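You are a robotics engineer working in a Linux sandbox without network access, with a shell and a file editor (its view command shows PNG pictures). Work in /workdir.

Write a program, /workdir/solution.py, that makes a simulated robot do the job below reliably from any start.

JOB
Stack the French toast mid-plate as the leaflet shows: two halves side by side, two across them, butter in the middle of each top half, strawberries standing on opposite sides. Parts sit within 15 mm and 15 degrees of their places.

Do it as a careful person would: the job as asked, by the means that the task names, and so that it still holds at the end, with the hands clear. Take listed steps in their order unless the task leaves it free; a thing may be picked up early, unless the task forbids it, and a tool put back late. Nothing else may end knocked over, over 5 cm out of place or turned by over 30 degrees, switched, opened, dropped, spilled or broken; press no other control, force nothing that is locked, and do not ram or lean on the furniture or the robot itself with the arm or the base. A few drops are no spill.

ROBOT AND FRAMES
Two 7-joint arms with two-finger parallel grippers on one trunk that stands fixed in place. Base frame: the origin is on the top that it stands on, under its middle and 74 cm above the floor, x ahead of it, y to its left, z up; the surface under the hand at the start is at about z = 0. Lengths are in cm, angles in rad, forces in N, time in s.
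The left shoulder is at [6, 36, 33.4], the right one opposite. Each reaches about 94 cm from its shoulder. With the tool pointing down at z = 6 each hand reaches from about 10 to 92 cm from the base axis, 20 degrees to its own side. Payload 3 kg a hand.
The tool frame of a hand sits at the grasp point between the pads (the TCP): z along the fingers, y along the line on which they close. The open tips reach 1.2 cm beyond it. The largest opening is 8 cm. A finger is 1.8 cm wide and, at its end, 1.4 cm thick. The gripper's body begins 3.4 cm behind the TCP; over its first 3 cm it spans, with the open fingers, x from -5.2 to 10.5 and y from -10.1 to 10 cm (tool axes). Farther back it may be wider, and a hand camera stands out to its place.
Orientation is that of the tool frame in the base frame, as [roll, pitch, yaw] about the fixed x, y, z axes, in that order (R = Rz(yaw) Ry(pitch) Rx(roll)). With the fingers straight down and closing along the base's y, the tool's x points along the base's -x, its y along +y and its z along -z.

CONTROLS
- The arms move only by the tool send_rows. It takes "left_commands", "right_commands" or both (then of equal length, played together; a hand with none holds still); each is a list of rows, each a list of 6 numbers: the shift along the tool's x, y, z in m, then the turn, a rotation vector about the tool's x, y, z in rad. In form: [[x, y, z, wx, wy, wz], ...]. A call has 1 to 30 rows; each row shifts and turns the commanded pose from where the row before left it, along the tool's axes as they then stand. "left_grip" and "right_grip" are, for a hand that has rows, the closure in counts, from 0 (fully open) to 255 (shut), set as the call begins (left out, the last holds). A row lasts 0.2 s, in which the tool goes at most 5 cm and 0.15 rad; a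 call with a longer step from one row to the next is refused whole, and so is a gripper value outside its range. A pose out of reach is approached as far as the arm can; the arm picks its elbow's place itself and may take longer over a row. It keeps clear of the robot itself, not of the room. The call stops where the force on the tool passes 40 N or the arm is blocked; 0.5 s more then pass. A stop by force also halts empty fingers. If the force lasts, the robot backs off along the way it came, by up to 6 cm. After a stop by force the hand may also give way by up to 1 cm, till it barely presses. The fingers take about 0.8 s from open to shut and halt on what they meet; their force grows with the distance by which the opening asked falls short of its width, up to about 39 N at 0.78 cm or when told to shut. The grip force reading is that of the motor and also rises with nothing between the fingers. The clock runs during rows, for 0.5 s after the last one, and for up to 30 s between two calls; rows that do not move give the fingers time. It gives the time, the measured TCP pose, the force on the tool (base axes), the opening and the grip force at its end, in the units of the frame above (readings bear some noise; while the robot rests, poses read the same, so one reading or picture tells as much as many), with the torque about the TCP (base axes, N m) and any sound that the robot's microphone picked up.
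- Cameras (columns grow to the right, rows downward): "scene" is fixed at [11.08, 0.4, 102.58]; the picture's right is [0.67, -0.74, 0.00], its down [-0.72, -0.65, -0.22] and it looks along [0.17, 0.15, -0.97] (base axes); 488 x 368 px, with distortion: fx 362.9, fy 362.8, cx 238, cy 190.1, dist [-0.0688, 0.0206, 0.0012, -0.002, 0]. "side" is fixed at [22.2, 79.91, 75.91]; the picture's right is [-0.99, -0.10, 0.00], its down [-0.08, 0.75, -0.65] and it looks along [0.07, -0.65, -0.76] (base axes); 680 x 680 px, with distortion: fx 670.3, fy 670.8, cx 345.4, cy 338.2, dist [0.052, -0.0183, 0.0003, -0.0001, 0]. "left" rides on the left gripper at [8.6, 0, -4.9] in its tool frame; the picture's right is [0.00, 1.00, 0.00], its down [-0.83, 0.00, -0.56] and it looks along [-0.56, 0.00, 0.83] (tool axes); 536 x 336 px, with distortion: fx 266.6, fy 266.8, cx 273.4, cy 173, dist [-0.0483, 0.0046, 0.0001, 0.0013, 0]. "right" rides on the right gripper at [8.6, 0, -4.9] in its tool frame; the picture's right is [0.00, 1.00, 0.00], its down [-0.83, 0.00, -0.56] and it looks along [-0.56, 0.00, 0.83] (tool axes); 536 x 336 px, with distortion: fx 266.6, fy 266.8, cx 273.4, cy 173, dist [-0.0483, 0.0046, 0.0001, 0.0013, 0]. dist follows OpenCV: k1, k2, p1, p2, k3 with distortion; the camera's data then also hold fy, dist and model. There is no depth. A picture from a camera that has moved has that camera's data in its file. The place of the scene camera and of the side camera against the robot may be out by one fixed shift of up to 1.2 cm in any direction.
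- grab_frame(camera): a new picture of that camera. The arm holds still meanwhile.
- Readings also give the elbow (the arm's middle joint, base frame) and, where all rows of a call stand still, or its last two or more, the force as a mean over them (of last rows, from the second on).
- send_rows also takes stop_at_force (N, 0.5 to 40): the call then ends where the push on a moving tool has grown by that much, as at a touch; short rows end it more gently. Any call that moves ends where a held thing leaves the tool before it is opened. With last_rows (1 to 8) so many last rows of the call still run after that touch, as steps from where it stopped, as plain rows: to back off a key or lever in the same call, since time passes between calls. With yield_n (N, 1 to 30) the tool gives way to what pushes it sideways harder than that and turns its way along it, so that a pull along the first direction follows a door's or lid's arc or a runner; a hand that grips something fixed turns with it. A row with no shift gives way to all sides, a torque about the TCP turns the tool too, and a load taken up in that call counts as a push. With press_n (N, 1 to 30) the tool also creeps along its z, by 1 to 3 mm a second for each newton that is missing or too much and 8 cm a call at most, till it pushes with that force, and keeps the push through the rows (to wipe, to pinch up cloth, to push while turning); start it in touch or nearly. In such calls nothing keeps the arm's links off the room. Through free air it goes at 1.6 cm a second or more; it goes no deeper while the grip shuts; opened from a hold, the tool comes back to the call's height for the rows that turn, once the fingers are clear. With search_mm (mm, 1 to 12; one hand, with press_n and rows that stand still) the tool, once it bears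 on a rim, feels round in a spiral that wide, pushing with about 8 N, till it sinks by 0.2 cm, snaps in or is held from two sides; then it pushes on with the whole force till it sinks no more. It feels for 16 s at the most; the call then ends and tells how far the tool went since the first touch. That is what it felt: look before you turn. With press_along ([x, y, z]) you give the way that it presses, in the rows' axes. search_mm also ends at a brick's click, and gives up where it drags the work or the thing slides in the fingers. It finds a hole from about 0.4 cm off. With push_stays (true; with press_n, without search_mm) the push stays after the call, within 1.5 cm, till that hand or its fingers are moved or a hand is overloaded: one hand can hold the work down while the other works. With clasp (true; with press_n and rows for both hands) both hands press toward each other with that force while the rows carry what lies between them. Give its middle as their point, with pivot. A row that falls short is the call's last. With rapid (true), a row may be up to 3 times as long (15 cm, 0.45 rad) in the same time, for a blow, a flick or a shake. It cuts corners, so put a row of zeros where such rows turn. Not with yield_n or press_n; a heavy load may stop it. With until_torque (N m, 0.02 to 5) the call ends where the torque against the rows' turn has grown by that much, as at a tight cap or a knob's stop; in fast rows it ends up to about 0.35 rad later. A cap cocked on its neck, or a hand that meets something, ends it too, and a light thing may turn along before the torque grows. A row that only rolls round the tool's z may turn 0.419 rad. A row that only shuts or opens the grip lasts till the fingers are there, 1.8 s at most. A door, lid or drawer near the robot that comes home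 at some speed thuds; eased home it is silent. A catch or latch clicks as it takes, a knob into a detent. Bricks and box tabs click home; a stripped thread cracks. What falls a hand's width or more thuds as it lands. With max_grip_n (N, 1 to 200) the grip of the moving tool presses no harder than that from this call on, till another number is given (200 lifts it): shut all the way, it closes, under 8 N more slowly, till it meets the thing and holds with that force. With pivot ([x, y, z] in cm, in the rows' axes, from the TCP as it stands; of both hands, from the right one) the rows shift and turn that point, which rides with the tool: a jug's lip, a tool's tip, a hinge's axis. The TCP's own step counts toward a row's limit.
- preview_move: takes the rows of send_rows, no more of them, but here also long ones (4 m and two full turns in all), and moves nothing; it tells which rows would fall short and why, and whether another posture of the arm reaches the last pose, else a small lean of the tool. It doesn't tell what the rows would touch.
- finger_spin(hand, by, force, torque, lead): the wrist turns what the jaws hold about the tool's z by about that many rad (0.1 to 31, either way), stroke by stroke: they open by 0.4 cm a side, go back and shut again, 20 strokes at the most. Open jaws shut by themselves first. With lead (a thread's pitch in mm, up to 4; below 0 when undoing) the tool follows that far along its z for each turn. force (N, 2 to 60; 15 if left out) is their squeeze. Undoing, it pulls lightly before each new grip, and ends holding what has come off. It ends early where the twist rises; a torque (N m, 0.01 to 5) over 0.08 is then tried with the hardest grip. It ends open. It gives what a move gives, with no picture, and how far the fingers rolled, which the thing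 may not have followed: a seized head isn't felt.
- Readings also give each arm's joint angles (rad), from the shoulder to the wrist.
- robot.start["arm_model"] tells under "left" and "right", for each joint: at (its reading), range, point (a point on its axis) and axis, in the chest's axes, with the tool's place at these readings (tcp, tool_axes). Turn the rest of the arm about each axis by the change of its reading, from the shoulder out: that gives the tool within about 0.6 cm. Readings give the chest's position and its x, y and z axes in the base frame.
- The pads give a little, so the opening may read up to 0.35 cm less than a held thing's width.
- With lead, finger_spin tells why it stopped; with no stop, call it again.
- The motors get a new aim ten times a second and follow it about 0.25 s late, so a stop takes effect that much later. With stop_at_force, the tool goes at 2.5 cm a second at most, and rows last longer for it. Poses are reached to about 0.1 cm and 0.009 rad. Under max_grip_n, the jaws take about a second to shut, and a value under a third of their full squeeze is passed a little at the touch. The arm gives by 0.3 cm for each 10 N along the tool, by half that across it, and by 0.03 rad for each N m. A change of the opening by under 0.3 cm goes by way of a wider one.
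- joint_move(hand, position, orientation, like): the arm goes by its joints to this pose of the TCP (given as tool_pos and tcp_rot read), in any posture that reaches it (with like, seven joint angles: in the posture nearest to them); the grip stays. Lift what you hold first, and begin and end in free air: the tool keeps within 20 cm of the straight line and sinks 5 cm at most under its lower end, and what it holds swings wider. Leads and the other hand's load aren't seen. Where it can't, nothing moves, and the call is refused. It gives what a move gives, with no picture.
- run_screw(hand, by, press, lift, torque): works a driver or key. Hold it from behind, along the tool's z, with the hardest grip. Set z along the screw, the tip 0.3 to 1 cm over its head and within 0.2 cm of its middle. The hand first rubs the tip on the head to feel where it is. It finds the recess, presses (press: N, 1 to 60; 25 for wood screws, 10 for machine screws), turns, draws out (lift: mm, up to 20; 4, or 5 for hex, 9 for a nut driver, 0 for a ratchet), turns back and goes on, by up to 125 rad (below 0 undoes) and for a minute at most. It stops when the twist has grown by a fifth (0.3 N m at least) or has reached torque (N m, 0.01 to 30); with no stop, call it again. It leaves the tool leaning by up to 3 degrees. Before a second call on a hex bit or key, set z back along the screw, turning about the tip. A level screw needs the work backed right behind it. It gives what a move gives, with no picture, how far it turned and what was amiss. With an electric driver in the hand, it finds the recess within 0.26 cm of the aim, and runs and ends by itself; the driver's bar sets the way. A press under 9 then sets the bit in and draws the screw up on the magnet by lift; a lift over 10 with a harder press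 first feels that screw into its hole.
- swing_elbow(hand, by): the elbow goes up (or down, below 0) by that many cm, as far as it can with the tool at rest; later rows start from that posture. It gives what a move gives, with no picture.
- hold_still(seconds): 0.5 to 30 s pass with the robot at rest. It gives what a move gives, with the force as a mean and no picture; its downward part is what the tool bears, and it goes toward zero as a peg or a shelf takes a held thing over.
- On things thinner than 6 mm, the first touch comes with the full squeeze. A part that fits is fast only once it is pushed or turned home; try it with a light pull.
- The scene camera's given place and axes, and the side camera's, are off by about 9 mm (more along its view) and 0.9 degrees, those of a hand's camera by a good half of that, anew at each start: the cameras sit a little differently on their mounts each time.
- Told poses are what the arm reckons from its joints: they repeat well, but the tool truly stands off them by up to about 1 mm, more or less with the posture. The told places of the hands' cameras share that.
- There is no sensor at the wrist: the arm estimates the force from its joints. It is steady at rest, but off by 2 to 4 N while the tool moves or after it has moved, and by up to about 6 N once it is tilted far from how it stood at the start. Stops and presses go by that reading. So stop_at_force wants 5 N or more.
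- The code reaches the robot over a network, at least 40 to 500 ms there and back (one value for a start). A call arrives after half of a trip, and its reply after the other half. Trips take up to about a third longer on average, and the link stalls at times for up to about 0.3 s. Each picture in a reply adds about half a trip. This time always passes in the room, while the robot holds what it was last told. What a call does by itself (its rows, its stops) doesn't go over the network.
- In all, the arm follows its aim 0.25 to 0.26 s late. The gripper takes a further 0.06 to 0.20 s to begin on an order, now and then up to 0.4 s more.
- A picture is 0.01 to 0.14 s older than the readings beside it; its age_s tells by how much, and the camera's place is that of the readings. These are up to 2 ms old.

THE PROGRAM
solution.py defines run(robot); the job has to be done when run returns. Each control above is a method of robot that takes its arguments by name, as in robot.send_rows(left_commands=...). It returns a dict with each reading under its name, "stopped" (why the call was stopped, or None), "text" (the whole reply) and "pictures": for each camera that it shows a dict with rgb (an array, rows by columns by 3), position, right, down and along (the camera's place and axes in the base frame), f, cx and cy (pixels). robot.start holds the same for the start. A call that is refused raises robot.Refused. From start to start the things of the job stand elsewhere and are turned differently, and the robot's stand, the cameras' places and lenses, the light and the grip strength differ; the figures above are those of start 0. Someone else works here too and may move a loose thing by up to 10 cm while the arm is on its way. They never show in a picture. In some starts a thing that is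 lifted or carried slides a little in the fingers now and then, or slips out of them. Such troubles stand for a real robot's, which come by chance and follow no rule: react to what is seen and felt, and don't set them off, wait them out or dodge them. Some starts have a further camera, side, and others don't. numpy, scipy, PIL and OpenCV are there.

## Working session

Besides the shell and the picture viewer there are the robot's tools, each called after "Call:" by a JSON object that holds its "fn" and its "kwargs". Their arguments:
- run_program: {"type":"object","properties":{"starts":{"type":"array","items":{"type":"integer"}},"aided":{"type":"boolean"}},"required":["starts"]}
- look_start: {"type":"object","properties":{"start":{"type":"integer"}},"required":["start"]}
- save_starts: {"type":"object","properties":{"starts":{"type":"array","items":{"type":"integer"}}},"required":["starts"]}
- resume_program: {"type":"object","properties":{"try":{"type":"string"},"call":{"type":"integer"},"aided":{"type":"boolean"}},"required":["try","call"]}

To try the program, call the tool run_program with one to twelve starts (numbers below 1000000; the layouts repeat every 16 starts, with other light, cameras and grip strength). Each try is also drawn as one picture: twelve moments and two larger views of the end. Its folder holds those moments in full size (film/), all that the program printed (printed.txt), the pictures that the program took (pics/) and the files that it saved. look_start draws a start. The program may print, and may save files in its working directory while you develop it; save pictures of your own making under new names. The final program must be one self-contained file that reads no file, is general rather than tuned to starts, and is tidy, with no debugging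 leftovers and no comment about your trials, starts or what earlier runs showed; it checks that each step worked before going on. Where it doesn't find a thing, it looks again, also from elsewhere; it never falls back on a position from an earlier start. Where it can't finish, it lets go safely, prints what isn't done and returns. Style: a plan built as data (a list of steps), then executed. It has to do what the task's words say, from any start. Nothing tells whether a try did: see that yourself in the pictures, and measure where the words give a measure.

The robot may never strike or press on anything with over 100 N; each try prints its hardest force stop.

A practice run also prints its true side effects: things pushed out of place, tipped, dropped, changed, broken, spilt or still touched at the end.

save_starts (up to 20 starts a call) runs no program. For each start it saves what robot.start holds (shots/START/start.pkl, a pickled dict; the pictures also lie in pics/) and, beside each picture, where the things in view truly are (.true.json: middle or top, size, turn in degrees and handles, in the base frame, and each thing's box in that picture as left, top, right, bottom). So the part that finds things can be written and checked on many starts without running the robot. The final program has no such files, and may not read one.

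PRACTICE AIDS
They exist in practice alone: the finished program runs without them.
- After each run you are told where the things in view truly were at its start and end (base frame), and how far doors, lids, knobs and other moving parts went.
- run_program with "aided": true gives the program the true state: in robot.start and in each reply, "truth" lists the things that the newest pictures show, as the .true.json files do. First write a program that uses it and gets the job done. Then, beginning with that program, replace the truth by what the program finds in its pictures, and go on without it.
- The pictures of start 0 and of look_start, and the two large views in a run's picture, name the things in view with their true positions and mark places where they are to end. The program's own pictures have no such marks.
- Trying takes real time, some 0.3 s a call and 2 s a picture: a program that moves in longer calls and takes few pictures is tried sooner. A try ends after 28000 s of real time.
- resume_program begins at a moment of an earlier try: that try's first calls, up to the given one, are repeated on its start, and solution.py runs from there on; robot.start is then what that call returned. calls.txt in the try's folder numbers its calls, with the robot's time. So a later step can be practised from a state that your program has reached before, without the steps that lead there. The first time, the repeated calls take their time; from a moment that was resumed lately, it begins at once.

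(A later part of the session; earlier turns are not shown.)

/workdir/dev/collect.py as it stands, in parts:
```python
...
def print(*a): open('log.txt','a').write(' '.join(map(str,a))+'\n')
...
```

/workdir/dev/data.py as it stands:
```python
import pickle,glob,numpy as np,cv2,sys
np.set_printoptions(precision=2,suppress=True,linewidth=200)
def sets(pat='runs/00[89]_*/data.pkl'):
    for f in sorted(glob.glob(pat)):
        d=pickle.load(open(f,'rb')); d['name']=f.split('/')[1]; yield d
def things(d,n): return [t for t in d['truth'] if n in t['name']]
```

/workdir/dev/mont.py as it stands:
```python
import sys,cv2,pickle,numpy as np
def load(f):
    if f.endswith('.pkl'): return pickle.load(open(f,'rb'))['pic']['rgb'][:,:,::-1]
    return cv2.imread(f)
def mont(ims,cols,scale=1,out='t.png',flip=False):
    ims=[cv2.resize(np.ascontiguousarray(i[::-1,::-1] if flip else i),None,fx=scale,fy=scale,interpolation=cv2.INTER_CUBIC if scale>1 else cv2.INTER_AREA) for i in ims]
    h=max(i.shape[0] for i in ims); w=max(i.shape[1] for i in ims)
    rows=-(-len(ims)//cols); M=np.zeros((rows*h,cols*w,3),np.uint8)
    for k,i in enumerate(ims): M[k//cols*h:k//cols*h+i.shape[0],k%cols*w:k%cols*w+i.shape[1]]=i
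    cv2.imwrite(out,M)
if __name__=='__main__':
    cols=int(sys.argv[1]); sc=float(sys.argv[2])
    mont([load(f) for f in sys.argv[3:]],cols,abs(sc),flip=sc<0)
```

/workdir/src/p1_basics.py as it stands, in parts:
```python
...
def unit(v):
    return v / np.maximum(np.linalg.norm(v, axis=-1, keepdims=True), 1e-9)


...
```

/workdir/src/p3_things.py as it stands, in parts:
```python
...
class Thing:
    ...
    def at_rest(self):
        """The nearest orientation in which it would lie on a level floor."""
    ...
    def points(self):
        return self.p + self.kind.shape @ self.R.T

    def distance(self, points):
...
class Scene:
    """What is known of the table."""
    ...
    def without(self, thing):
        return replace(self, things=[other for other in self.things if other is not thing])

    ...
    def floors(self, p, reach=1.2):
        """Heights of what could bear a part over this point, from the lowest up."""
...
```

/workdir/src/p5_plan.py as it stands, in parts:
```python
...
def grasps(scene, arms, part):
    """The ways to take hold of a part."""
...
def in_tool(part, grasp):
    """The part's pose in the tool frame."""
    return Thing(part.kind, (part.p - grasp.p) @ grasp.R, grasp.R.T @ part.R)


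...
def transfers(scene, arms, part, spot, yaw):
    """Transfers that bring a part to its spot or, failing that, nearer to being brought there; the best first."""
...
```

```bash
cd /workdir; cat src/p5_plan.py src/p6_motion.py; cat dev/lib.py
```

```text
# ---------------------------------------------------------------- choosing grasps, paths and viewpoints

TIP_ROOM = 0.25    # between the fingertips and the floor
SET_DOWN = 0.08    # between a part and the floor as it is let go
LET_GO = 0.6       # by how much the fingers open then
WAIST = {TOAST: np.zeros(3), BUTTER: np.zeros(3), BERRY: -0.8 * UP}
SETTLES = {TOAST: 30, BUTTER: 36, BERRY: 27}  # degrees of tilt from which a part comes to rest the right way up
LEANS = np.array([-42, -38, -34, -30, -24, -16, -8, 0, 8, 16, 24, 32, 39, 45, 50, 54, 58, 62])


def shifted(pose, by):
    return pose[0] + by, pose[1]


def pressure(room, ample, least):
    return (np.maximum(1 - room / ample, 0) ** 2).sum(0) + NO_WAY * (room < least).any(0)


def crowding(scene, p, R, gap):
    """Cost of hand poses by how near the fingers and the hand's body come to things."""
    rows, fingers = scene.clearances(hand_points(p, R, gap)), 2 * len(FINGER)
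    return pressure(rows[..., :fingers].min(-1), 0.7, 0.12) + 1.5 * pressure(rows[..., fingers:].min(-1), 1.5, 0.35)


def effort(scene, arm, p, R, cost, lifts=(0.0, 5.0)):
    """Adds the strain on the arm at these poses and above them; also gives the postures at the last lift."""
    cost, postures = cost.copy(), np.zeros((len(p), 7))
    for lift in lifts:
        open_ = np.flatnonzero(cost < NO_WAY)
        if len(open_):
            postures[open_], strain = arm.postures(p[open_] + lift * UP, R[open_])
            cost[open_] += strain / len(lifts) + NO_WAY * (strain >= NO_WAY)
            cost[open_] += 0.5 * pressure(scene.link_clearance(arm, postures[open_])[None], 3.0, 0.5)
    return cost, postures


def passable(scene, arm, q, poses, gap, load=np.zeros((0, 3)), room=1.0):
    """The posture after going through these poses with this much room, or as much as both ends have; else None."""
    ps, Rs = densify(poses, step=1.5)
    ps, Rs = np.vstack([poses[0][0], ps]), np.concatenate([poses[0][1][None], Rs])
    points = np.concatenate([hand_points(ps, Rs, gap), ps[:, None] + load @ inverse(Rs)], 1)
    rooms = scene.clearances(points).min(-1)
    if (rooms < np.minimum(np.minimum(rooms[:, :1], rooms[:, -1:]) - 0.15, room)).any():
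        return None
    qs = arm.follow(q, *densify(poses))
    if qs is None:
        return None
    links = scene.link_clearance(arm, qs)
    return qs[-1] if links.min() >= min(links[0] - 0.3, 0.3) else None


def routes(arm, start, goal, q_start, q_goal):
    """Ways between two poses: the straight one, and the curve that evenly moving joints would give."""
    yield [goal]
    share = np.linspace(0, 1, int(np.abs(q_goal - q_start).max() / 0.25) + 3)[1:-1]
    ps, Rs, *_ = arm.frames(q_start + share[:, None] * (q_goal - q_start))
    ps[:, 2] = start[0][2] + share * (goal[0][2] - start[0][2])
    yield [*zip(ps, Rs), goal]


def raised(scene, arm, pose, height):
    """The pose lifted to this height, and further out if the arm needs that; with its posture."""
    outward = unit(np.append(pose[0][:2] - arm.base, 0))
    ps = pose[0] + max(height - pose[0][2], 0) * UP + np.array([0, 2, 4, 7, 11, -4])[:, None] * outward
    Rs = np.tile(pose[1], (len(ps), 1, 1))
    cost = crowding(scene, ps, Rs, WIDEST) + 0.06 * np.linalg.norm((ps - pose[0])[:, :2], axis=1)
    cost, postures = effort(scene, arm, ps, Rs, cost, lifts=(0.0,))
    return (ps[cost.argmin()], pose[1]), postures[cost.argmin()]


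@dataclass
class Grasp:
    hand: str
    p: np.ndarray
    R: np.ndarray
    lean: float
    gap: float    # the opening on the way down
    width: float  # of the part between the fingers
    cost: float

    @property
    def pose(self):
        return self.p, self.R


def closing_yaws(part):
    """Yaws of the tool at which level fingers would meet the part squarely, each with a cost for how askew."""
    if part.kind is BERRY and part.upright:
        return [(yaw, 0.0) for yaw in range(0, 360, 15)]
    if part.kind is BERRY:
        across = np.degrees(np.arctan2(part.R[1, 2], part.R[0, 2]))
        return [(across + side + off, 0.025 * abs(off)) for side in (0, 180) for off in (-30, -12, 0, 12, 30)]
    axes = [part.R[:, 1]] if part.kind is TOAST and abs(part.R[2, 1]) < 0.7 else part.R.T[1 * (part.kind is TOAST):]
    return [(np.degrees(np.arctan2(axis[1], axis[0])) + side, 2 * abs(axis[2]))
            for axis in axes if abs(axis[2]) < 0.7 for side in (90, 270)]


def grasps(scene, arms, part):
    """The ways to take hold of a part."""
    yaws = np.array(closing_yaws(part))
    which, lean, extra, play = lattice(range(len(yaws)), LEANS, [0, 0.45, 0.9][:1 + 2 * (part.kind is BUTTER)], [1.7, 1.0]).T
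    yaw, askew = yaws[which.astype(int)].T
    R = tool_turn(yaw, lean)
    waist = part.p + part.R @ WAIST[part.kind]
    width = np.ptp(R[:, :, 1] @ part.points().T, axis=1)
    p = waist - 0.6 * R[:, :, 2]
    tips = (p[:, None] + FINGER @ inverse(R))[..., 2].min(1)
    rise = np.maximum(part.bottom + TIP_ROOM - tips, 0) + extra
    p = p + rise[:, None] * UP
    gap = np.minimum(width + play, WIDEST)
    cost = crowding(scene, p, R, gap) + askew + 1.2 * rise ** 2 + 0.5 * (lean / 45) ** 2
    cost += NO_WAY * (rise + tips > part.points()[:, 2].max() - 0.65)
    found = []
    for hand, arm in arms.items():
        costs = effort(scene, arm, p, R, cost)[0]
        found += [Grasp(hand, p[i], R[i], lean[i], gap[i], width[i], costs[i]) for i in np.flatnonzero(costs < NO_WAY)]
    return sorted(found, key=lambda grasp: grasp.cost)


def in_tool(part, grasp):
    """The part's pose in the tool frame."""
    return Thing(part.kind, (part.p - grasp.p) @ grasp.R, grasp.R.T @ part.R)


def tilts_when_held(held, R):
    cosine = (R @ held.R)[..., 2, 2]
    return np.degrees(np.arccos(np.clip(cosine if held.kind is BERRY else np.abs(cosine), -1, 1)))


def resting_spots(scene, arm, part):
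    """Free level spots for setting a part down on the way, on the table, the board or the pan; with their costs."""
    radius = part.kind.size[0] / 2 + 0.9
    ring = rings([(radius, 0)], 12)
    spots = lattice(np.arange(14, 40, 1.5), np.arange(-64, 56, 1.5), [0])
    reach = np.linalg.norm(spots[:, :2] - arm.base, axis=1)
    cost = 0.025 * np.linalg.norm(spots - part.p, axis=1) + (np.maximum(np.abs(reach - 46) - 10, 0) / 12) ** 2
    for other in scene.all(PLATE, *PARTS):
        room = np.linalg.norm((spots - other.p)[:, :2], axis=1) - other.kind.size[0] / 2 - radius
        cost += pressure(room[None], 4.0, 0.5)
    cost += pressure(scene.clearances(spots + 3 * UP)[1:2], 10.0, 4.0)
    chosen = []
    for i in np.argsort(cost):
        if cost[i] < NO_WAY and len(chosen) < 14 and all(np.linalg.norm((spots[i] - p)[:2]) > 4 for p, _ in chosen):
            floors = [max(scene.floors(point, reach=0)) for point in spots[i] + ring]
            if np.ptp(floors) < 0.05 and floors[0] < 1.5 and (floors[0] or scene.clutter_distance(spots[i]) > radius + 1):
                chosen.append((spots[i] + floors[0] * UP, cost[i]))
    return chosen


def releases(scene, arm, part, grasp, spots, turns, cost):
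    """Tool poses that set the held part down with its middle over each spot (on its floor); with their costs."""
    held = in_tool(part, grasp)
    lowest = (held.points() @ inverse(turns))[..., 2].min(1)
    tips = (FINGER @ inverse(turns))[..., 2].min(1)
    height = np.maximum(SET_DOWN - lowest, 0.8 * TIP_ROOM - tips)
    p = spots - (turns @ held.p) * [1, 1, 0] + height[:, None] * UP
    cost = cost + crowding(scene, p, turns, grasp.width + LET_GO) + 3 * (height + lowest - SET_DOWN) ** 2
    body = p[:, None] + held.points()[::3] @ inverse(turns)
    body[..., 2] = np.maximum(body[..., 2], spots[:, None, 2] + 0.5)
    cost += NO_WAY * (scene.clearances(body).min((0, 2)) < 0.05)
    cost[np.argsort(cost)[250:]] = NO_WAY
    cost += 0.04 * turn_size(turns @ grasp.R.T)
    cost = effort(scene, arm, p, turns, cost)[0]
    return [(grasp.cost + cost[i], grasp, (p[i], turns[i])) for i in np.argsort(cost)[:4] if cost[i] < NO_WAY]


def best_of_each(options, key, count):
    groups = {}
    for option in options:
        groups.setdefault(key(option), []).append(option)
    return [option for option in options if any(option is other for other in groups[key(option)][:count])]


def direct_options(scene, arms, part, choices, spot, yaw):
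    """Grasps and releases that take an upright part to its spot."""
    step = part.kind.symmetry or 15
    options = []
    for grasp in best_of_each(choices, lambda grasp: (grasp.hand, grasp.lean), 2):
        if part.kind is BERRY or abs(grasp.R[:, 1] @ part.R[:, 2]) < 0.5:
            turns = turn(UP, yaw - part.yaw + np.arange(0, 360, step)) @ grasp.R
            options += releases(scene, arms[grasp.hand], part, grasp, np.tile(spot, (len(turns), 1)), turns, 0.0)
    return options


def staging_options(scene, arms, part, choices, righting):
    """Grasps and releases that take a part to a free spot, either righting it or leaving it as it lies."""
    def leans(grasp):
        if not righting:
            return [(grasp.lean, 0.0)]
        tilts = tilts_when_held(in_tool(part, grasp), tool_turn(0, LEANS))
        return [(lean, 2.5 * (tilt / SETTLES[part.kind]) ** 3) for lean, tilt in zip(LEANS, tilts)
                if tilt <= SETTLES[part.kind]]

    def promise(grasp):
        return grasp.cost + min(cost + 0.1 * max(-30 - lean, lean - 48, 0) for lean, cost in leans(grasp))

    spots = {hand: resting_spots(scene, arm, part) for hand, arm in arms.items()}
    useful = sorted((grasp for grasp in choices if leans(grasp) and spots[grasp.hand]), key=promise)
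    options = []
    for grasp in best_of_each(best_of_each(useful, lambda g: (g.hand, g.lean), 1), lambda g: g.hand, 4):
        ways = [(spot, yaw, lean, spot_cost + lean_cost) for spot, spot_cost in spots[grasp.hand]
                for yaw in range(0, 360, 30) for lean, lean_cost in sorted(leans(grasp), key=lambda item: abs(item[0]))[:4]]
        places, yaws, tips, costs = map(np.array, zip(*ways))
        options += releases(scene, arms[grasp.hand], part, grasp, places, tool_turn(yaws, tips), costs)
    return options


@dataclass
class Transfer:
    """All poses of one move of a part."""
    grasp: Grasp
    hover: tuple
    posture: np.ndarray  # at the hover
    carry: list          # from the grasp to over the release
    release: tuple
    cost: float

    @property
    def poses(self):
        return [self.grasp.pose, *self.carry, self.release]


def connect(scene, arm, part, cost, grasp, release):
    """The transfer with the lowest clear path from a grasp to a release, or None."""
    rest, load = scene.without(part), in_tool(part, grasp).points()[::2]
    hover, posture = raised(scene, arm, grasp.pose, grasp.p[2] + 7.5)
    q = passable(scene, arm, posture, [hover, shifted(grasp.pose, 4 * UP), grasp.pose], grasp.gap)
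    if q is None:
        return None
    for height in (4.5, 6.0, 7.5, 9.0, 11.0, 14.0):
        if height < max(grasp.p[2], release[0][2]) + 2.5:
            continue
        lifted, over = shifted(grasp.pose, 2.5 * UP), shifted(release, 2.5 * UP)
        (start, q_start), (goal, q_goal) = (raised(rest, arm, pose, height) for pose in (lifted, over))
        for way in routes(arm, start, goal, q_start, q_goal):
            carry = [lifted, start, *way, over]
            ends = np.concatenate([[p + np.vstack([load, HAND_BODY]) @ R.T] for p, R in (start, goal)])
            if np.delete(rest.clearances(ends), 3, 0).min() > 1.3 and all(
                    passable(rest, arm, at, poses, grasp.width, load, room) is not None for at, poses, room in (
                        (q_start, [start, *way], 1.3), (q, [grasp.pose, *carry, release], 0.2))):
                return Transfer(grasp, hover, posture, carry, release, cost)
    return None


def transfers(scene, arms, part, spot, yaw):
    """Transfers that bring a part to its spot or, failing that, nearer to being brought there; the best first."""
    choices, rest = grasps(scene, arms, part), scene.without(part)
    searches = [lambda: direct_options(rest, arms, part, choices, spot, yaw) if part.upright else
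                staging_options(rest, arms, part, choices, righting=True),
                lambda: staging_options(rest, arms, part, choices, righting=False)]
    for search in searches:
        for option in sorted(search(), key=lambda option: option[0])[:12]:
            if transfer := connect(scene, arms[option[1].hand], part, *option):
                yield transfer


def viewpoints(scene, arm, q, target, distance, earlier):
    """Tool poses with their postures that show a point from about this far, unlike the earlier views; the best first."""
    yaw, lean, aside, far = lattice(range(0, 360, 20), [0, 17, 34], [-0.33, 0, 0.33], [1.0, 1.3]).T
    R = tool_turn(yaw, lean)
    sight = (distance * far)[:, None] * apply(R, unit(CAMERA_ALONG + aside[:, None] * Y))
    p = target - sight - R @ CAMERA_AT
    line = target + 2.5 * UP - np.linspace(0.1, 1, 10)[:, None, None] * sight
    cost = 1.5 * (far - 1) + 0.3 * np.abs(aside) + 2.0 * (scene.clearances(line).min((0, 1)) < 1.0)
    cost += pressure(scene.clearances(hand_points(p, R, WIDEST)).min(-1), 5.0, 2.5)
    for view in earlier:
        cost += 3.0 * np.maximum(1 - np.linalg.norm(unit(sight) - unit(target - view.p), axis=1) / 0.7, 0)
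    cost, postures = effort(scene, arm, p, R, cost, lifts=(0.0,))
    cost += 0.2 * np.linalg.norm(postures - q, axis=1)
    return [((p[i], R[i]), postures[i]) for i in np.argsort(cost)[:8] if cost[i] < NO_WAY]


# ---------------------------------------------------------------- moving

class Trouble(Exception):
    """A move did not go as planned."""


class Hands:
    """The robot's controls, in terms of tool poses (position, rotation matrix)."""

    def __init__(self, robot):
        self.robot = robot
        self.reading = robot.start
        self.arms = {hand: Arm(robot.start, hand) for hand in HANDS}
        self.aim = {hand: self.pose(hand) for hand in HANDS}
        self.mount = {hand: np.zeros(6) for hand in HANDS}

    def pose(self, hand):
        turned = Rotation.from_euler("xyz", self.reading[f"{hand}_tcp_rot"]).as_matrix()
        return np.array(self.reading[f"{hand}_tool_pos"]), turned

    def joints(self, hand):
        return np.array(self.reading[f"{hand}_joint angles"])

    def gap(self, hand):
        return self.reading[f"{hand}_finger_gap"]

    def squeeze(self, hand):
        return self.reading[f"{hand}_grip_force"]

    def rows(self, hand, poses, step, angle):
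        start = self.aim[hand]
        ps, Rs = densify([start, *poses], step, angle)
        before_p, before_R = np.vstack([start[0], ps[:-1]]), np.concatenate([start[1][None], Rs[:-1]])
        return np.hstack([apply(inverse(before_R), ps - before_p) / 100, to_vector(inverse(before_R) @ Rs)]).tolist()

    def reaches(self, hand, poses):
        """Whether the robot expects to get through these poses from where the hand is."""
        for step, angle in ((4, 0.25), (8, 0.5), (20, 1.0), (400, 4.0)):
            rows = self.rows(hand, poses, step, angle)
            if len(rows) <= 30:
                break
        try:
            return "fall short" not in self.robot.preview_move(**{f"{hand}_commands": rows})["text"]
        except self.robot.Refused:
            return False

    def arrive(self, hand, goal):
        p, R = self.pose(hand)
        there = np.linalg.norm(p - goal[0]) < 0.45 and turn_size(R.T @ goal[1]) < 0.04
        self.aim[hand] = goal if there and not self.reading["stopped"] else (p, R)
        if self.reading["stopped"] or not there:
            raise Trouble(self.reading["stopped"] or f"the {hand} hand fell short")

    def move(self, hand, poses, step=3.5, angle=0.13, gap=None, **options):
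        rows = self.rows(hand, poses, step, angle)
        if gap is not None:
            options[f"{hand}_grip"] = closure(gap)
        for first in range(0, len(rows), 30):
            self.reading = self.robot.send_rows(**{f"{hand}_commands": rows[first:first + 30]}, **options)
            if self.reading["stopped"]:
                break
        self.arrive(hand, poses[-1])

    def swing(self, hand, pose, posture):
        """Goes by the joints, to end in this posture."""
        try:
            self.reading = self.robot.joint_move(hand=hand, position=pose[0].tolist(), like=posture.tolist(),
                                                 orientation=Rotation.from_matrix(pose[1]).as_euler("xyz").tolist())
        except self.robot.Refused as refusal:
            raise Trouble(str(refusal)) from None
        self.arrive(hand, pose)

    def grip(self, hand, gap):
        for _ in range(2):
            self.reading = self.robot.send_rows(**{f"{hand}_commands": [[0.0] * 6], f"{hand}_grip": closure(gap)})
            if not self.reading["stopped"]:
                break
            self.aim[hand] = self.pose(hand)

    def look(self, hand):
        picture = self.robot.grab_frame(camera=hand)["pictures"][hand]
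        return View(picture, self.mount[hand], self.pose(hand), self.gap(hand))


def closure(gap):
    return int(round(255 * (1 - np.clip(gap / WIDEST, 0, 1))))


import sys; sys.path.insert(0,'/workdir/dev')
from data import *
from mont import mont
exec(''.join(open(f).read() for f in sorted(glob.glob('/workdir/src/p[1-5]_*.py'))))
def mk(v,cam=None):
    w=View(v['pic'],cam or Camera(),v['pose'],v['gap']); w.rgb=np.clip(np.exp(w.log)-6,0,255).astype(np.uint8); return w
def tint(d,hand):
    pl=np.array(things(d,'plate')[0]['centre']); o=[]
    for v in d['views']:
        if v['hand']==hand and v['tag']=='cal':
            w=mk(v); u=w.project(pl+lattice(np.arange(-7,8.),np.arange(-7,8.),[-.6]))[0]
            o.append([np.median(w.sample(c,u,0)) for c in w.chroma()])
    return np.mean(o,0)-PLATE_TINT
COL={PLATE:(255,120,0),PAN:(0,255,0),BOARD:(255,0,255),TOAST:(0,255,255),BUTTER:(255,255,255),BERRY:(255,255,0)}
def draw(w,kinds=COL,fits=()):
    im=np.ascontiguousarray(w.rgb[:,:,::-1]); im[cv2.morphologyEx(w.blocked,cv2.MORPH_GRADIENT,disc(1))>0]=(90,90,90)
    for k in kinds: im[np.abs(w.edges(k)-.5)<.3]=COL[k]
    for t in fits:
        for u in w.project(w.outline(t)[0])[0]: cv2.circle(im,(int(round(u[0])),int(round(u[1]))),1 if t.kind in GROUND else 0,(0,0,255) if t.kind is not BERRY else (0,255,0),-1)
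    return im
NAME={PLATE:'plate',PAN:'skillet',BOARD:'board',TOAST:'toast',BUTTER:'butter',BERRY:'straw'}
BASES=[np.array([6,36.]),np.array([6,-36.])]
def err(d,t):
    ts=things(d,NAME[t.kind])
    if not ts: return None
    g=min(ts,key=lambda g:np.linalg.norm(g['centre']-t.p)); e=t.p-g['centre']
    if t.kind is PAN: e=e+8.45*np.array([-np.cos(np.radians(g['yaw'])),-np.sin(np.radians(g['yaw'])),0]); e[2]=0
    tl=t.tilt if t.kind is BERRY else min(t.tilt,180-t.tilt); gt=g['tilt'] if t.kind is BERRY else min(g['tilt'],180-g['tilt'])
    sy=t.kind.symmetry; ey=((t.yaw-g['yaw']+sy/2)%sy-sy/2)*(1) if sy and gt<5 else 0
    return e,tl,gt,ey
def setup(d):
    sc=Scene(BASES); cams={h:Camera() for h in HANDS}; V=[mk(v,cams[v['hand']]) for v in d['views']]
    for w,v in zip(V,d['views']): w.tag,w.hand=v['tag'],v['hand']
    update(sc,[w for w in V if w.tag=='survey'],kinds=[PLATE]); pl=sc.all(PLATE)[0]; P=[]
    for h in HANDS:
        calibrate(cams[h],[w for w in V if w.hand==h and w.tag in('survey','cal') and in_sight(pl,w)],pl); P.append(err(d,pl)[0][:2])
        for w in V:
            if w.hand==h: w.set_camera(cams[h])
    return sc,cams,V,P
def crop(w,t,im,size=260,span=None):
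    u,z=w.project(t.p); h=(span or t.kind.size[0]*.85)*w.focal[0]/z; s=size/(2*h)
    return cv2.warpAffine(im,np.array([[-s,0,size/2+s*u[0]],[0,-s,size/2+s*u[1]]]),(size,size),flags=cv2.INTER_NEAREST)
def true(d,kind):
    return [(Thing(kind,np.array(g['centre'],float),turn(UP,g['yaw'])),g) for g in things(d,NAME[kind])]
def zoom(w,t,fits,size=260,span=None):
    u,z=w.project(t.p); h=(span or t.kind.size[0]*.85)*w.focal[0]/z; s=size/(2*h); M=np.array([[-s,0,size/2+s*u[0]],[0,-s,size/2+s*u[1]]])
    im=cv2.warpAffine(np.ascontiguousarray(w.rgb[:,:,::-1]),M,(size,size),flags=cv2.INTER_CUBIC)
    e=cv2.warpAffine(w.edges(t.kind).astype(np.float32),M,(size,size)); im[np.abs(e)<.7/s]=(255,255,0)
    for f,c in zip(fits,((0,0,255),(0,255,0),(255,0,255),(255,255,255))):
        for q in w.project(w.outline(f)[0])[0]: cv2.circle(im,tuple(np.round(M@[*q,1]).astype(int)),1,c,-1)
    return im
```

View /workdir/t.png

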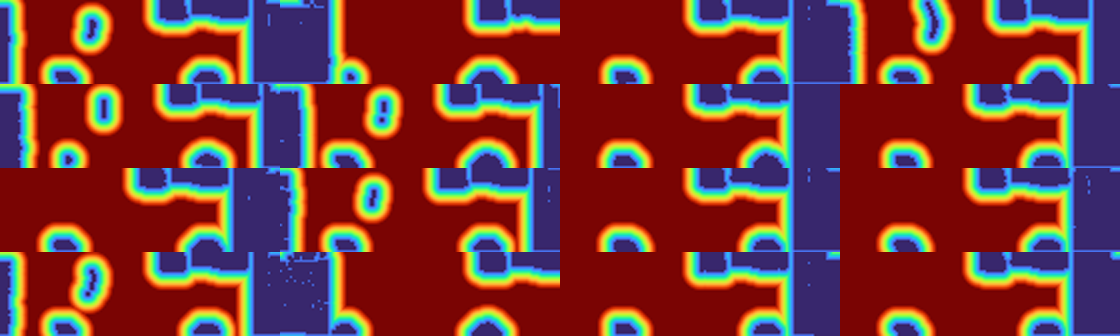

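View /workdir/start0/pics/000_side.png

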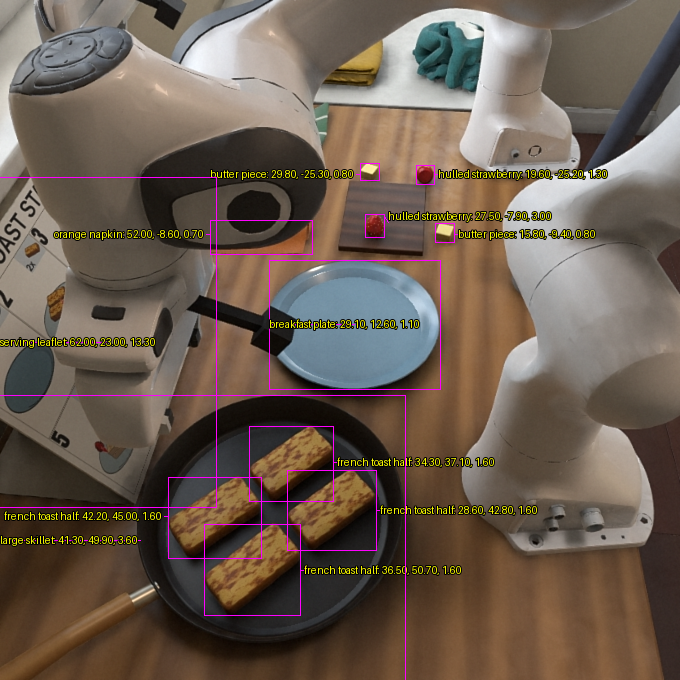

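```bash
cd /workdir; cat dev/collect.py dev/data.py dev/mont.py dev/mk_scenes.py; ls runs | head -60; python3 - <<'E'
import pickle,numpy as np
S=pickle.load(open('dev/scenes.pkl','rb'))
for k in sorted(S):
    print(k,' '.join(f"{n[:3]}({p[0]:.0f},{p[1]:.0f},{p[2]:.1f})" for n,p,R in S[k][0]))
E
```

```text
import pickle,time
exec(''.join(open(f'/workdir/src/{n}.py').read() for n in ('p1_basics','p2_arm','p3_things','p5_motion')))
np.set_printoptions(precision=2,suppress=True,linewidth=200)
def print(*a): open('log.txt','a').write(' '.join(map(str,a))+'\n')
def run(robot):
    H=Hands(robot); sc=Scene([a.base for a in H.arms.values()]); out=[]; truth={}
    def note(r):
        for t in r['truth']: truth[(t['name'],round(t['centre'][0]),round(t['centre'][1]))]=t
    note(robot.start)
    def snap(h,tag):
        r=robot.grab_frame(camera=h); note(r); p=r['pictures'][h]
        out.append(dict(tag=tag,hand=h,pic=p,pose=H.pose(h),gap=H.gap(h)))
    def go(h,p,R,q=None):
        a=H.arms[h]
        if q is None: q,c=a.postures(p[None],R[None]); q=q[0]
        p0,R0=H.aim[h]
        try:
            ps,Rs=densify([(p0,R0),(p,R)]); qs=a.follow(H.joints(h),ps,Rs)
            if qs is not None and a.strain(qs)[-1]<a.strain(q)+.5 and sc.hand_clearances(ps,Rs,8).min()>2 and H.reaches(h,[(p,R)]):
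                H.move(h,[(p,R)]); print('rows',h,H.joints(h),qs[-1]); return True
            if p0[2]<18: H.move(h,[(np.array([*(p0[:2]+unit(p0[:2]-a.base)*4),20]),R0)])
            H.swing(h,(p,R),q); print('swing',h,H.joints(h),q); return True
        except Trouble as e:
            print('TROUBLE',e,p,q); return False
    def park(h):
        s=1 if h=='left' else -1
        go(h,np.array([32.,s*62,34]),tool_turn(s*45))
    def view(h,target,dist,yaw,lean):
        R=tool_turn(yaw,lean); return target-R@(CAMERA_AT+dist*CAMERA_ALONG),R
    def look(h,target,dist,n,tag,leans=(0,15,30)):
        L=lattice(np.arange(-180,180,20),leans); R=tool_turn(L[:,0],L[:,1]); p=target-R@(CAMERA_AT+dist*CAMERA_ALONG)
        a=H.arms[h]; q,c=a.postures(p,R); c=c+100*(sc.hand_clearances(p,R,8).min(0)<2)+100*(sc.link_clearance(a,q)<1)+L[:,1]*.01
        ray=R@CAMERA_ALONG
        for k in range(n):
            for _ in range(3):
                i=np.argmin(c)
                if c[i]>50: return
                c[i]=200
                if go(h,p[i],R[i],q[i]): snap(h,tag); break
            c+=4*np.maximum(1-np.linalg.norm(ray-ray[i],axis=1)/.75,0)
    for h in HANDS:
        p,R=H.pose(h)
        if p[0]>40: H.move(h,[(np.array([40,p[1],max(p[2],34)]),R)])
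    park('right'); park('left')
    find=lambda n:[t for t in list(truth.values()) if n in t['name']]
    pl=np.array(find('plate')[0]['centre']); sc.plate=pl[:2]
    for h,ys in (('left',(42,14)),('right',(-48,-18))):
        for y in ys: go(h,np.array([32.,y,35]),tool_turn(0,25)); snap(h,'survey')
        look(h,pl,30,3,'cal')
        if h=='left':
            ts=sorted(find('toast'),key=lambda t:t['centre'][1])
            for t in (ts[0],ts[-1]): look(h,np.array(t['centre']),22,2,('toast',t['centre']),(10,20,30))
        else:
            for t in find('butter')+find('straw'): look(h,np.array(t['centre']),20,2,(t['name'],t['centre']))
        park(h)
    pickle.dump(dict(views=out,truth=list(truth.values())),open('data.pkl','wb'))
import pickle,glob,numpy as np,cv2,sys
np.set_printoptions(precision=2,suppress=True,linewidth=200)
def sets(pat='runs/00[89]_*/data.pkl'):
    for f in sorted(glob.glob(pat)):
        d=pickle.load(open(f,'rb')); d['name']=f.split('/')[1]; yield d
def things(d,n): return [t for t in d['truth'] if n in t['name']]
import sys,cv2,pickle,numpy as np
def load(f):
    if f.endswith('.pkl'): return pickle.load(open(f,'rb'))['pic']['rgb'][:,:,::-1]
    return cv2.imread(f)
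def mont(ims,cols,scale=1,out='t.png',flip=False):
    ims=[cv2.resize(np.ascontiguousarray(i[::-1,::-1] if flip else i),None,fx=scale,fy=scale,interpolation=cv2.INTER_CUBIC if scale>1 else cv2.INTER_AREA) for i in ims]
    h=max(i.shape[0] for i in ims); w=max(i.shape[1] for i in ims)
    rows=-(-len(ims)//cols); M=np.zeros((rows*h,cols*w,3),np.uint8)
    for k,i in enumerate(ims): M[k//cols*h:k//cols*h+i.shape[0],k%cols*w:k%cols*w+i.shape[1]]=i
    cv2.imwrite(out,M)
if __name__=='__main__':
    cols=int(sys.argv[1]); sc=float(sys.argv[2])
    mont([load(f) for f in sys.argv[3:]],cols,abs(sc),flip=sc<0)
exec(open('dev/lib.py').read())
out={}; ims=[]
for d in sets():
    sc,cams,V,P=setup(d); S=[w for w in V if w.tag=='survey']; update(sc,[w for w in V if w.tag in('survey','cal')]); map_clutter(sc,S)
    for t in list(sc.things):
        if t.kind in PARTS: update(sc,[w for w in V if w.tag not in('survey','cal') and in_sight(t,w)][:3],[t],kinds=[t.kind])
    n=int(d['name'][9:])%16; out[n]=([(t.kind.name,t.p,t.R) for t in sc.things],sc.clutter); print(n,len(sc.things),[round(t.tilt) for t in sc.things],flush=True)
    ims.append(cv2.applyColorMap(np.clip(sc.clutter[::-1,::-1]*25+20,0,255).astype(np.uint8),cv2.COLORMAP_TURBO))
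pickle.dump(out,open('dev/scenes.pkl','wb')); mont(ims,4,2)
002_start13
003_start0
004_start0
005_start12
006_start12
007_start13
008_start1
008_start13
008_start3
008_start4
008_start6
008_start9
009_start16
009_start18
009_start21
009_start23
009_start24
009_start26
009_start27
009_start28
009_start30
009_start31
0 pla(29,13,1.1) pan(35,44,2.2) boa(26,-13,0.6) toa(36,51,1.7) toa(42,45,1.6) toa(29,43,1.7) toa(34,37,1.7) but(30,-25,1.0) but(16,-9,0.9) str(28,-8,3.0) str(20,-25,1.4)
1 pla(30,4,1.1) pan(35,34,2.2) boa(26,-23,0.6) toa(42,35,1.7) toa(29,33,1.7) toa(34,27,1.6) toa(37,41,1.7) but(15,-21,0.9) but(23,-13,1.6) str(32,-20,3.0) str(35,-30,1.9)
2 pla(33,14,1.1) pan(35,44,2.2) boa(26,-16,0.6) toa(29,43,1.7) toa(37,51,1.7) toa(42,45,1.7) toa(34,37,1.7) but(15,10,0.9) but(14,-9,0.9) str(20,-17,3.0) str(19,-25,1.8)
3 pla(30,11,1.0) pan(35,44,2.1) boa(26,-13,0.6) toa(36,51,1.6) toa(29,43,1.6) toa(42,45,1.6) toa(34,37,1.6) but(18,-9,1.7) but(13,-2,0.9) str(24,-25,1.4) str(15,-15,1.8)
4 pla(27,5,1.1) pan(35,34,2.1) boa(26,-23,0.6) toa(34,27,1.6) toa(42,35,1.6) toa(37,41,1.6) toa(29,33,1.7) but(30,-12,0.9) but(35,-25,0.9) str(14,-22,1.8) str(16,-19,1.4)
5 pla(31,16,1.1) pan(35,44,2.1) boa(26,-18,0.7) toa(29,43,1.7) toa(34,37,1.7) toa(42,45,1.6) toa(36,51,1.7) but(13,3,0.9) but(27,-19,2.1) str(35,-27,1.8) str(14,-18,1.9)
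6 pla(32,-2,1.0) pan(35,29,2.2) boa(26,-28,0.6) toa(34,22,1.7) toa(42,30,1.6) toa(28,28,1.7) toa(36,36,1.7) but(28,-17,0.9) but(32,-40,1.4) str(35,-31,1.8) str(36,-20,1.9)
7 pla(31,5,1.1) pan(35,34,2.1) boa(23,-23,0.6) toa(34,27,1.6) toa(28,33,1.6) toa(42,35,1.6) toa(36,41,1.6) but(35,-15,0.9) but(24,-15,2.1) str(16,-12,1.9) str(23,-36,1.5)
8 pla(32,14,1.0) pan(35,44,2.1) boa(26,-13,0.6) toa(36,51,1.6) toa(42,45,1.6) toa(29,43,1.6) toa(34,37,1.6) but(16,-22,0.8) but(33,-14,2.0) str(17,0,1.4) str(15,10,1.8)
9 pla(32,0,1.0) pan(35,29,2.1) boa(27,-28,0.6) toa(34,22,1.6) toa(42,30,1.6) toa(36,36,1.6) toa(28,28,1.7) but(32,-26,2.1) but(17,-33,1.3) str(22,-28,2.9) str(13,-7,1.8)
10 pla(31,13,1.0) pan(35,44,2.1) boa(26,-13,0.6) toa(42,45,1.5) toa(36,51,1.5) toa(29,43,1.5) toa(34,37,1.5) but(28,-6,2.0) but(14,-15,0.9) str(14,-8,1.8) str(15,-21,1.7)
11 pla(33,3,1.0) pan(35,34,2.1) boa(25,-25,0.6) toa(42,35,1.6) toa(28,33,1.6) toa(34,27,1.6) toa(36,41,1.6) but(13,-14,0.8) but(22,-24,2.0) str(31,-20,2.9) str(13,-21,1.8)
12 pla(32,-16,1.0) pan(35,14,2.1) boa(26,-43,0.6) toa(37,21,1.7) toa(34,7,1.7) toa(42,15,1.7) toa(29,13,1.7) but(15,-27,0.9) but(17,-51,0.8) str(32,-40,3.0) str(24,-31,1.4)
13 pla(31,-16,1.0) pan(35,14,2.1) boa(26,-43,0.6) toa(34,7,1.6) toa(36,21,1.6) toa(42,15,1.6) toa(19,7,1.1) but(18,-49,1.3) but(16,-54,0.8) str(32,-35,2.9) str(23,-56,1.4)
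14 pla(30,16,1.1) pan(35,44,2.1) boa(25,-14,0.6) toa(34,37,1.7) toa(37,51,1.7) toa(29,43,1.6) toa(42,45,1.6) but(36,-8,0.9) but(23,-22,2.1) str(28,-14,3.0) str(14,-17,1.9)
15 pla(33,13,1.0) pan(35,44,2.1) boa(26,-12,0.6) toa(37,51,1.6) toa(29,43,1.5) toa(34,37,1.5) toa(42,45,1.5) but(33,-16,2.0) but(22,-23,1.5) str(20,-5,2.9) str(14,-23,1.8)
```

```bash
cd /workdir; cat > dev/t_plan.py <<'E'
exec(open('dev/lib.py').read())
import time
S=pickle.load(open('dev/scenes.pkl','rb'))
K={k.name:k for k in GROUND+PARTS}
STEPS=[(TOAST,(-3.65,0,.5),90),(TOAST,(3.65,0,.5),90),(TOAST,(0,-3.65,2.7),0),(TOAST,(0,3.65,2.7),0),(BUTTER,(0,-2.7,4.9),0),(BUTTER,(0,2.7,4.9),0),(BERRY,(0,-7.8,.5),0),(BERRY,(0,7.8,.5),0)]
def load(n):
    st=pickle.load(open(f'shots/{n}/start.pkl','rb')); arms={h:Arm(st,h) for h in HANDS}
    return Scene([a.base for a in arms.values()],[Thing(K[a],p.copy(),R.copy()) for a,p,R in S[n][0]],S[n][1]),arms
def yawof(R): return np.degrees(np.arctan2(R[1,1],R[0,1]))-90
def leanof(R): return np.degrees(np.arcsin(-R[2,0]*-1))
def sim(n):
    sc,arms=load(n); pl=sc.all(PLATE)[0]; done=[]
    for i,(kind,off,yaw) in enumerate(STEPS):
        spot=pl.p*[1,1,0]+off
        part=min((t for t in sc.all(kind) if t not in done),key=lambda t:np.linalg.norm(t.p-spot))
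        for k in range(4):
            t0=time.time(); tr=next(transfers(sc,arms,part,spot,yaw),None); dt=time.time()-t0
            if tr is None: print(n,i,kind.name,part.p,round(part.tilt),'NONE',f'{dt:.1f}s'); return
            g=tr.grasp; held=in_tool(part,g); p0,t0=part.p.copy(),part.tilt
            part.p,part.R=tr.release[0]+tr.release[1]@held.p,tr.release[1]@held.R; tl=part.tilt
            part.R=part.at_rest(); part.p[2]+=max(sc.without(part).floors(part.p,0))-part.bottom
            there=np.linalg.norm((part.p-spot)[:2])<.3
            if '-v' in sys.argv or not there or tr.cost>3 or g.hand!=('left' if kind is TOAST else 'right') or len(tr.carry)>4:
                print(n,i,kind.name[:6],p0,round(t0),g.hand,f'yaw {yawof(g.R):.0f} lean {g.lean:.0f} gap {g.gap:.1f}/{g.width:.1f} gc {g.cost:.1f} ->',part.p,f'yaw {yawof(tr.release[1]):.0f} lean {leanof(tr.release[1]):.0f} tilt {tl:.0f} cost {tr.cost:.1f} h {tr.carry[1][0][2]:.1f} n {len(tr.carry)} {dt:.1f}s',flush=True)
            if there: break
        else: print('LOOP'); return
        done.append(part)
        if i in(1,3):
            for t in done[-2:]: t.p[:2]-=.95*unit((t.p-pl.p)[:2])
if __name__=='__main__':
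    for n in [int(a) for a in sys.argv[1:] if a[0]!='-'] or range(16): sim(n)
E
OMP_NUM_THREADS=1 timeout 500 python3 dev/t_plan.py -v 0 1 12 13
```

```text
0 0 toast  [34.21 37.04  1.68] 0 right yaw 46 lean 0 gap 6.6/4.9 gc 0.1 -> [25.53 12.62  1.6 ] yaw -270 lean 0 tilt 0 cost 0.1 h 7.5 n 4 0.5s
0 1 toast  [28.54 42.72  1.71] 0 left yaw 44 lean 24 gap 6.6/4.9 gc 1.4 -> [32.83 12.62  1.6 ] yaw -90 lean 24 tilt 0 cost 1.9 h 7.5 n 4 0.4s
0 2 toast  [42.15 45.    1.65] 0 left yaw -137 lean 0 gap 6.6/4.9 gc 0.1 -> [29.18  8.97  1.6 ] yaw -180 lean 0 tilt 0 cost 0.2 h 7.5 n 4 0.3s
0 3 toast  [36.48 50.65  1.7 ] 0 left yaw -133 lean -8 gap 6.6/4.9 gc 0.3 -> [29.18 16.27  1.6 ] yaw -180 lean -8 tilt 0 cost 0.8 h 7.5 n 9 0.8s
0 4 butter [15.86 -9.48  0.94] 0 left yaw -195 lean 0 gap 4.3/2.6 gc 0.2 -> [29.18  9.92  3.5 ] yaw -180 lean 0 tilt 0 cost 0.2 h 9.0 n 4 0.9s
0 5 butter [ 29.89 -25.35   0.95] 0 left yaw -110 lean 16 gap 4.3/2.6 gc 0.4 -> [29.18 15.32  3.5 ] yaw -90 lean 16 tilt 0 cost 0.4 h 11.0 n 4 0.9s
0 6 strawb [27.55 -8.    3.02] 0 left yaw -105 lean 0 gap 4.9/3.2 gc 0.2 -> [29.18  4.82  2.3 ] yaw -97 lean 0 tilt 0 cost 0.3 h 6.0 n 4 2.4s
0 7 strawb [ 19.58 -25.19   1.41] 108 left yaw -90 lean -8 gap 4.9/3.2 gc 0.0 -> [ 23.   -19.     2.64] yaw -90 lean -8 tilt 108 cost 0.2 h 7.5 n 4 2.1s
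0 7 strawb [ 23.   -19.     2.64] 108 left yaw -270 lean -30 gap 4.9/3.2 gc 0.5 -> [ 27.5  -19.     3.03] yaw 0 lean 58 tilt 20 cost 2.4 h 7.5 n 20 3.9s
0 7 strawb [ 27.5  -19.     3.03] 0 right yaw 45 lean 16 gap 4.8/3.1 gc 0.6 -> [29.18 20.42  2.3 ] yaw 90 lean 16 tilt 0 cost 0.9 h 7.5 n 4 2.3s
1 0 toast  [34.12 27.49  1.64] 0 right yaw 44 lean 0 gap 6.6/4.9 gc 0.1 -> [26.77  4.06  1.6 ] yaw -270 lean 0 tilt 0 cost 0.1 h 7.5 n 4 0.5s
1 1 toast  [28.66 33.36  1.66] 0 right yaw 42 lean 0 gap 6.6/4.9 gc 0.2 -> [34.07  4.06  1.6 ] yaw 90 lean 0 tilt 0 cost 0.3 h 7.5 n 4 0.4s
1 2 toast  [42.36 35.12  1.67] 0 left yaw 41 lean 0 gap 6.6/4.9 gc 0.0 -> [30.42  0.41  1.6 ] yaw -0 lean 0 tilt 0 cost 0.1 h 7.5 n 4 0.4s
1 3 toast  [36.89 41.01  1.67] 0 left yaw 44 lean 8 gap 6.6/4.9 gc 0.3 -> [30.42  7.71  1.6 ] yaw 0 lean 8 tilt 0 cost 0.5 h 7.5 n 4 0.4s
1 4 butter [ 23.14 -12.97   1.65] 41 left yaw -86 lean -16 gap 4.3/2.6 gc 0.4 -> [ 20.  -11.5   0.8] yaw -90 lean 16 tilt 9 cost 0.6 h 6.0 n 8 4.2s
1 4 butter [ 20.  -11.5   0.8] 0 left yaw -90 lean 0 gap 4.3/2.6 gc 0.3 -> [30.42  1.36  3.5 ] yaw -90 lean 0 tilt 0 cost 0.3 h 11.0 n 4 0.7s
1 5 butter [ 15.02 -21.49   0.88] 0 left yaw -161 lean -8 gap 4.3/2.6 gc 0.3 -> [30.42  6.76  3.5 ] yaw -180 lean -8 tilt 0 cost 0.4 h 11.0 n 4 0.8s
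1 6 strawb [ 32.28 -19.53   3.04] 0 left yaw -45 lean 0 gap 4.9/3.2 gc 0.2 -> [30.42 -3.74  2.3 ] yaw -86 lean 0 tilt 0 cost 0.3 h 6.0 n 4 2.5s
1 7 strawb [ 34.82 -29.62   1.87] 0 left yaw 0 lean 0 gap 4.9/3.2 gc 0.2 -> [30.42 11.86  2.3 ] yaw -89 lean 0 tilt 0 cost 0.4 h 7.5 n 4 1.3s
12 0 toast  [34.32  7.05  1.66] 0 left yaw -134 lean 0 gap 6.6/4.9 gc 0.1 -> [ 28.16 -16.27   1.6 ] yaw -90 lean 0 tilt 0 cost 0.1 h 7.5 n 4 0.4s
12 1 toast  [28.67 12.72  1.71] 0 right yaw 44 lean 0 gap 6.6/4.9 gc 0.0 -> [ 35.46 -16.27   1.6 ] yaw 90 lean 0 tilt 0 cost 0.1 h 7.5 n 4 0.4s
12 2 toast  [42.28 15.03  1.68] 0 left yaw -137 lean 0 gap 6.6/4.9 gc 0.0 -> [ 31.81 -19.92   1.6 ] yaw -180 lean 0 tilt 0 cost 0.1 h 7.5 n 4 0.5s
12 3 toast  [36.58 20.7   1.68] 0 right yaw -134 lean 0 gap 6.6/4.9 gc 0.0 -> [ 31.81 -12.62   1.6 ] yaw -180 lean 0 tilt 0 cost 0.1 h 7.5 n 4 0.4s
12 4 butter [ 14.87 -26.8    0.89] 0 left yaw -88 lean -24 gap 3.6/2.6 gc 0.7 -> [ 31.81 -18.97   3.5 ] yaw -90 lean -24 tilt 0 cost 0.8 h 11.0 n 4 0.5s
12 5 butter [ 17.4  -50.9    0.79] 0 right yaw -134 lean 50 gap 3.6/2.6 gc 2.9 -> [ 31.81 -13.57   3.5 ] yaw 0 lean 50 tilt 0 cost 3.0 h 11.0 n 11 0.3s
12 6 strawberry [ 24.48 -30.94   1.45] 108 NONE 4.3s
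13 0 toast  [34.24  7.15  1.62] 0 left yaw -134 lean 0 gap 6.6/4.9 gc 0.1 -> [ 27.55 -16.06   1.6 ] yaw -90 lean 0 tilt 0 cost 0.1 h 7.5 n 4 0.6s
13 1 toast half [19.48  7.41  1.11] 0 NONE 0.7s
```

```bash
cd /workdir; sed -i 's/floors(part.p,0))/floors(part.p))/' dev/t_plan.py; cat > dev/t_p2.py <<'E'
import sys; sys.argv=sys.argv[:1]
__name__='x'; exec(open('dev/t_plan.py').read())
for n,kind,near in((12,BERRY,(24,-31)),(13,TOAST,(19,7))):
    sc,arms=load(n); part=min(sc.all(kind),key=lambda t:np.linalg.norm(t.p[:2]-near))
    print(part.p,part.R,part.bottom,part.yaw)
    for t in sc.things: print(' ',t.kind.name,t.p,t.yaw,round(t.distance(part.points()).min(),2))
    G=grasps(sc,arms,part); print(len(G))
    for g in G[:10]: print(g.hand,g.p,yawof(g.R),g.lean,g.gap,g.cost)
E
python3 dev/t_p2.py
```

```text
[ 24.48 -30.94   1.45] [[-0.96 -0.08 -0.25]
 [-0.27  0.3   0.92]
 [-0.    0.95 -0.31]] 0.03752561198220494 -164.54597828945242
  plate [ 31.81 -16.27   0.99] 2.641998937911128 2.06
  pan [35.5  13.85  2.12] -7.9596168757649455 29.24
  board [ 26.23 -43.03   0.58] 179.8658072963565 0.99
  toast half [36.58 20.7   1.68] 46.43790470228125 45.84
  toast half [34.32  7.05  1.66] 46.009051594027 32.05
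  toast half [42.28 15.03  1.68] 42.75506384494178 42.18
  toast half [28.67 12.72  1.71] 44.306186088800594 36.76
  butter [ 14.87 -26.8    0.89] 1.83507255757801 7.31
  butter [ 17.4  -50.9    0.79] 46.25689752249838 17.39
  strawberry [ 32.08 -40.29   2.99] 20.392300988170714 8.34
  strawberry [ 24.48 -30.94   1.45] -164.54597828945242 -0.11
80
left [ 24.64 -31.51   2.27] -74.58513534363627 -16.0 4.879992208530857 0.2854068355065277
left [ 24.64 -31.51   2.27] -254.58513534363624 16.0 4.879992208530857 0.28558152660552355
left [ 24.61 -31.44   2.24] -254.58513534363624 24.0 4.879992208530857 0.28680507663717353
left [ 24.64 -31.51   2.27] -74.58513534363627 -16.0 4.179992208530857 0.30804941130982694
left [ 24.64 -31.51   2.27] -254.58513534363624 16.0 4.179992208530857 0.30822410240881265
left [ 24.66 -31.59   2.29] -74.58513534363627 -8.0 4.879992208530857 0.3390976655623432
left [ 24.61 -31.44   2.24] -254.58513534363624 24.0 4.179992208530857 0.3467531018862106
left [ 24.66 -31.59   2.29] -254.58513534363624 8.0 4.879992208530857 0.35428317041950075
left [ 24.66 -31.59   2.29] -74.58513534363627 -8.0 4.179992208530857 0.3556055804418715
left [ 24.67 -31.51   2.27] -86.58513534363624 -16.0 4.910220362365959 0.3651130388319914
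[19.48  7.41  1.11] [[-0.61 -0.8  -0.  ]
 [ 0.8  -0.61  0.  ]
 [-0.    0.    1.  ]] 0.008242404245896617 127.2351988732094
  plate [ 31.2  -16.06   0.99] 2.9239096982761836 8.23
  pan [35.39 13.7   2.09] -3.976732550398139 -1.18
  board [ 26.16 -42.93   0.6 ] -0.5903567939937803 36.05
  toast half [34.24  7.15  1.62] 45.81962848211816 4.81
  toast half [36.48 20.74  1.65] 46.33104625255306 14.1
  toast half [42.19 15.1   1.61] 43.17868743123507 15.16
  toast half [19.48  7.41  1.11] 127.2351988732094 -0.19
  butter [ 17.55 -49.29   1.26] -82.95431853718058 50.02
  butter [ 15.6  -53.85   0.75] -0.7404714802544445 54.86
  strawberry [ 32.26 -34.84   2.9 ] -11.339583437268443 37.16
  strawberry [ 22.67 -55.56   1.37] 11.160656523527422 55.51
0
```

Call:
{"fn": "look_start", "kwargs": {"start": 13}}

```text
clock: 0.0
left_tool_pos: [62.06, 0.4, 33.31]
left_tcp_rot: [3.141, 0.0, 3.142]
left_force: [0.0, 0.0, 0.0]
left_ft_torque: [0.0, 0.0, 0.0]
left_finger_gap: 7.99
left_grip_force: 0.0
left_joint angles: [0.513, 0.36, 0.063, 1.578, -0.023, 1.204, 0.579]
left_elbow: [22.09, 26.3, 60.09]
right_tool_pos: [8.46, -77.94, 24.11]
right_tcp_rot: [-3.142, 0.0, -3.14]
right_force: [0.0, 0.0, 0.0]
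right_ft_torque: [0.0, 0.0, 0.0]
right_finger_gap: 7.99
right_grip_force: 0.0
right_joint angles: [-1.473, -0.25, -0.04, 2.604, -0.016, 0.787, -1.503]
right_elbow: [5.7, -36.21, 66.08]
chest position: [-0.0, 0.0, 33.4]
chest axes: [[1.0, 0.0004, 0.0], [-0.0004, 1.0, 0.0], [0.0, 0.0, 1.0]]
head pan, tilt: [-0.218, 1.141]
pictures: runs/010_start13/pics/000_scene.png, runs/010_start13/pics/000_right.png, runs/010_start13/pics/000_left.png, runs/010_start13/pics/000_side.png
```

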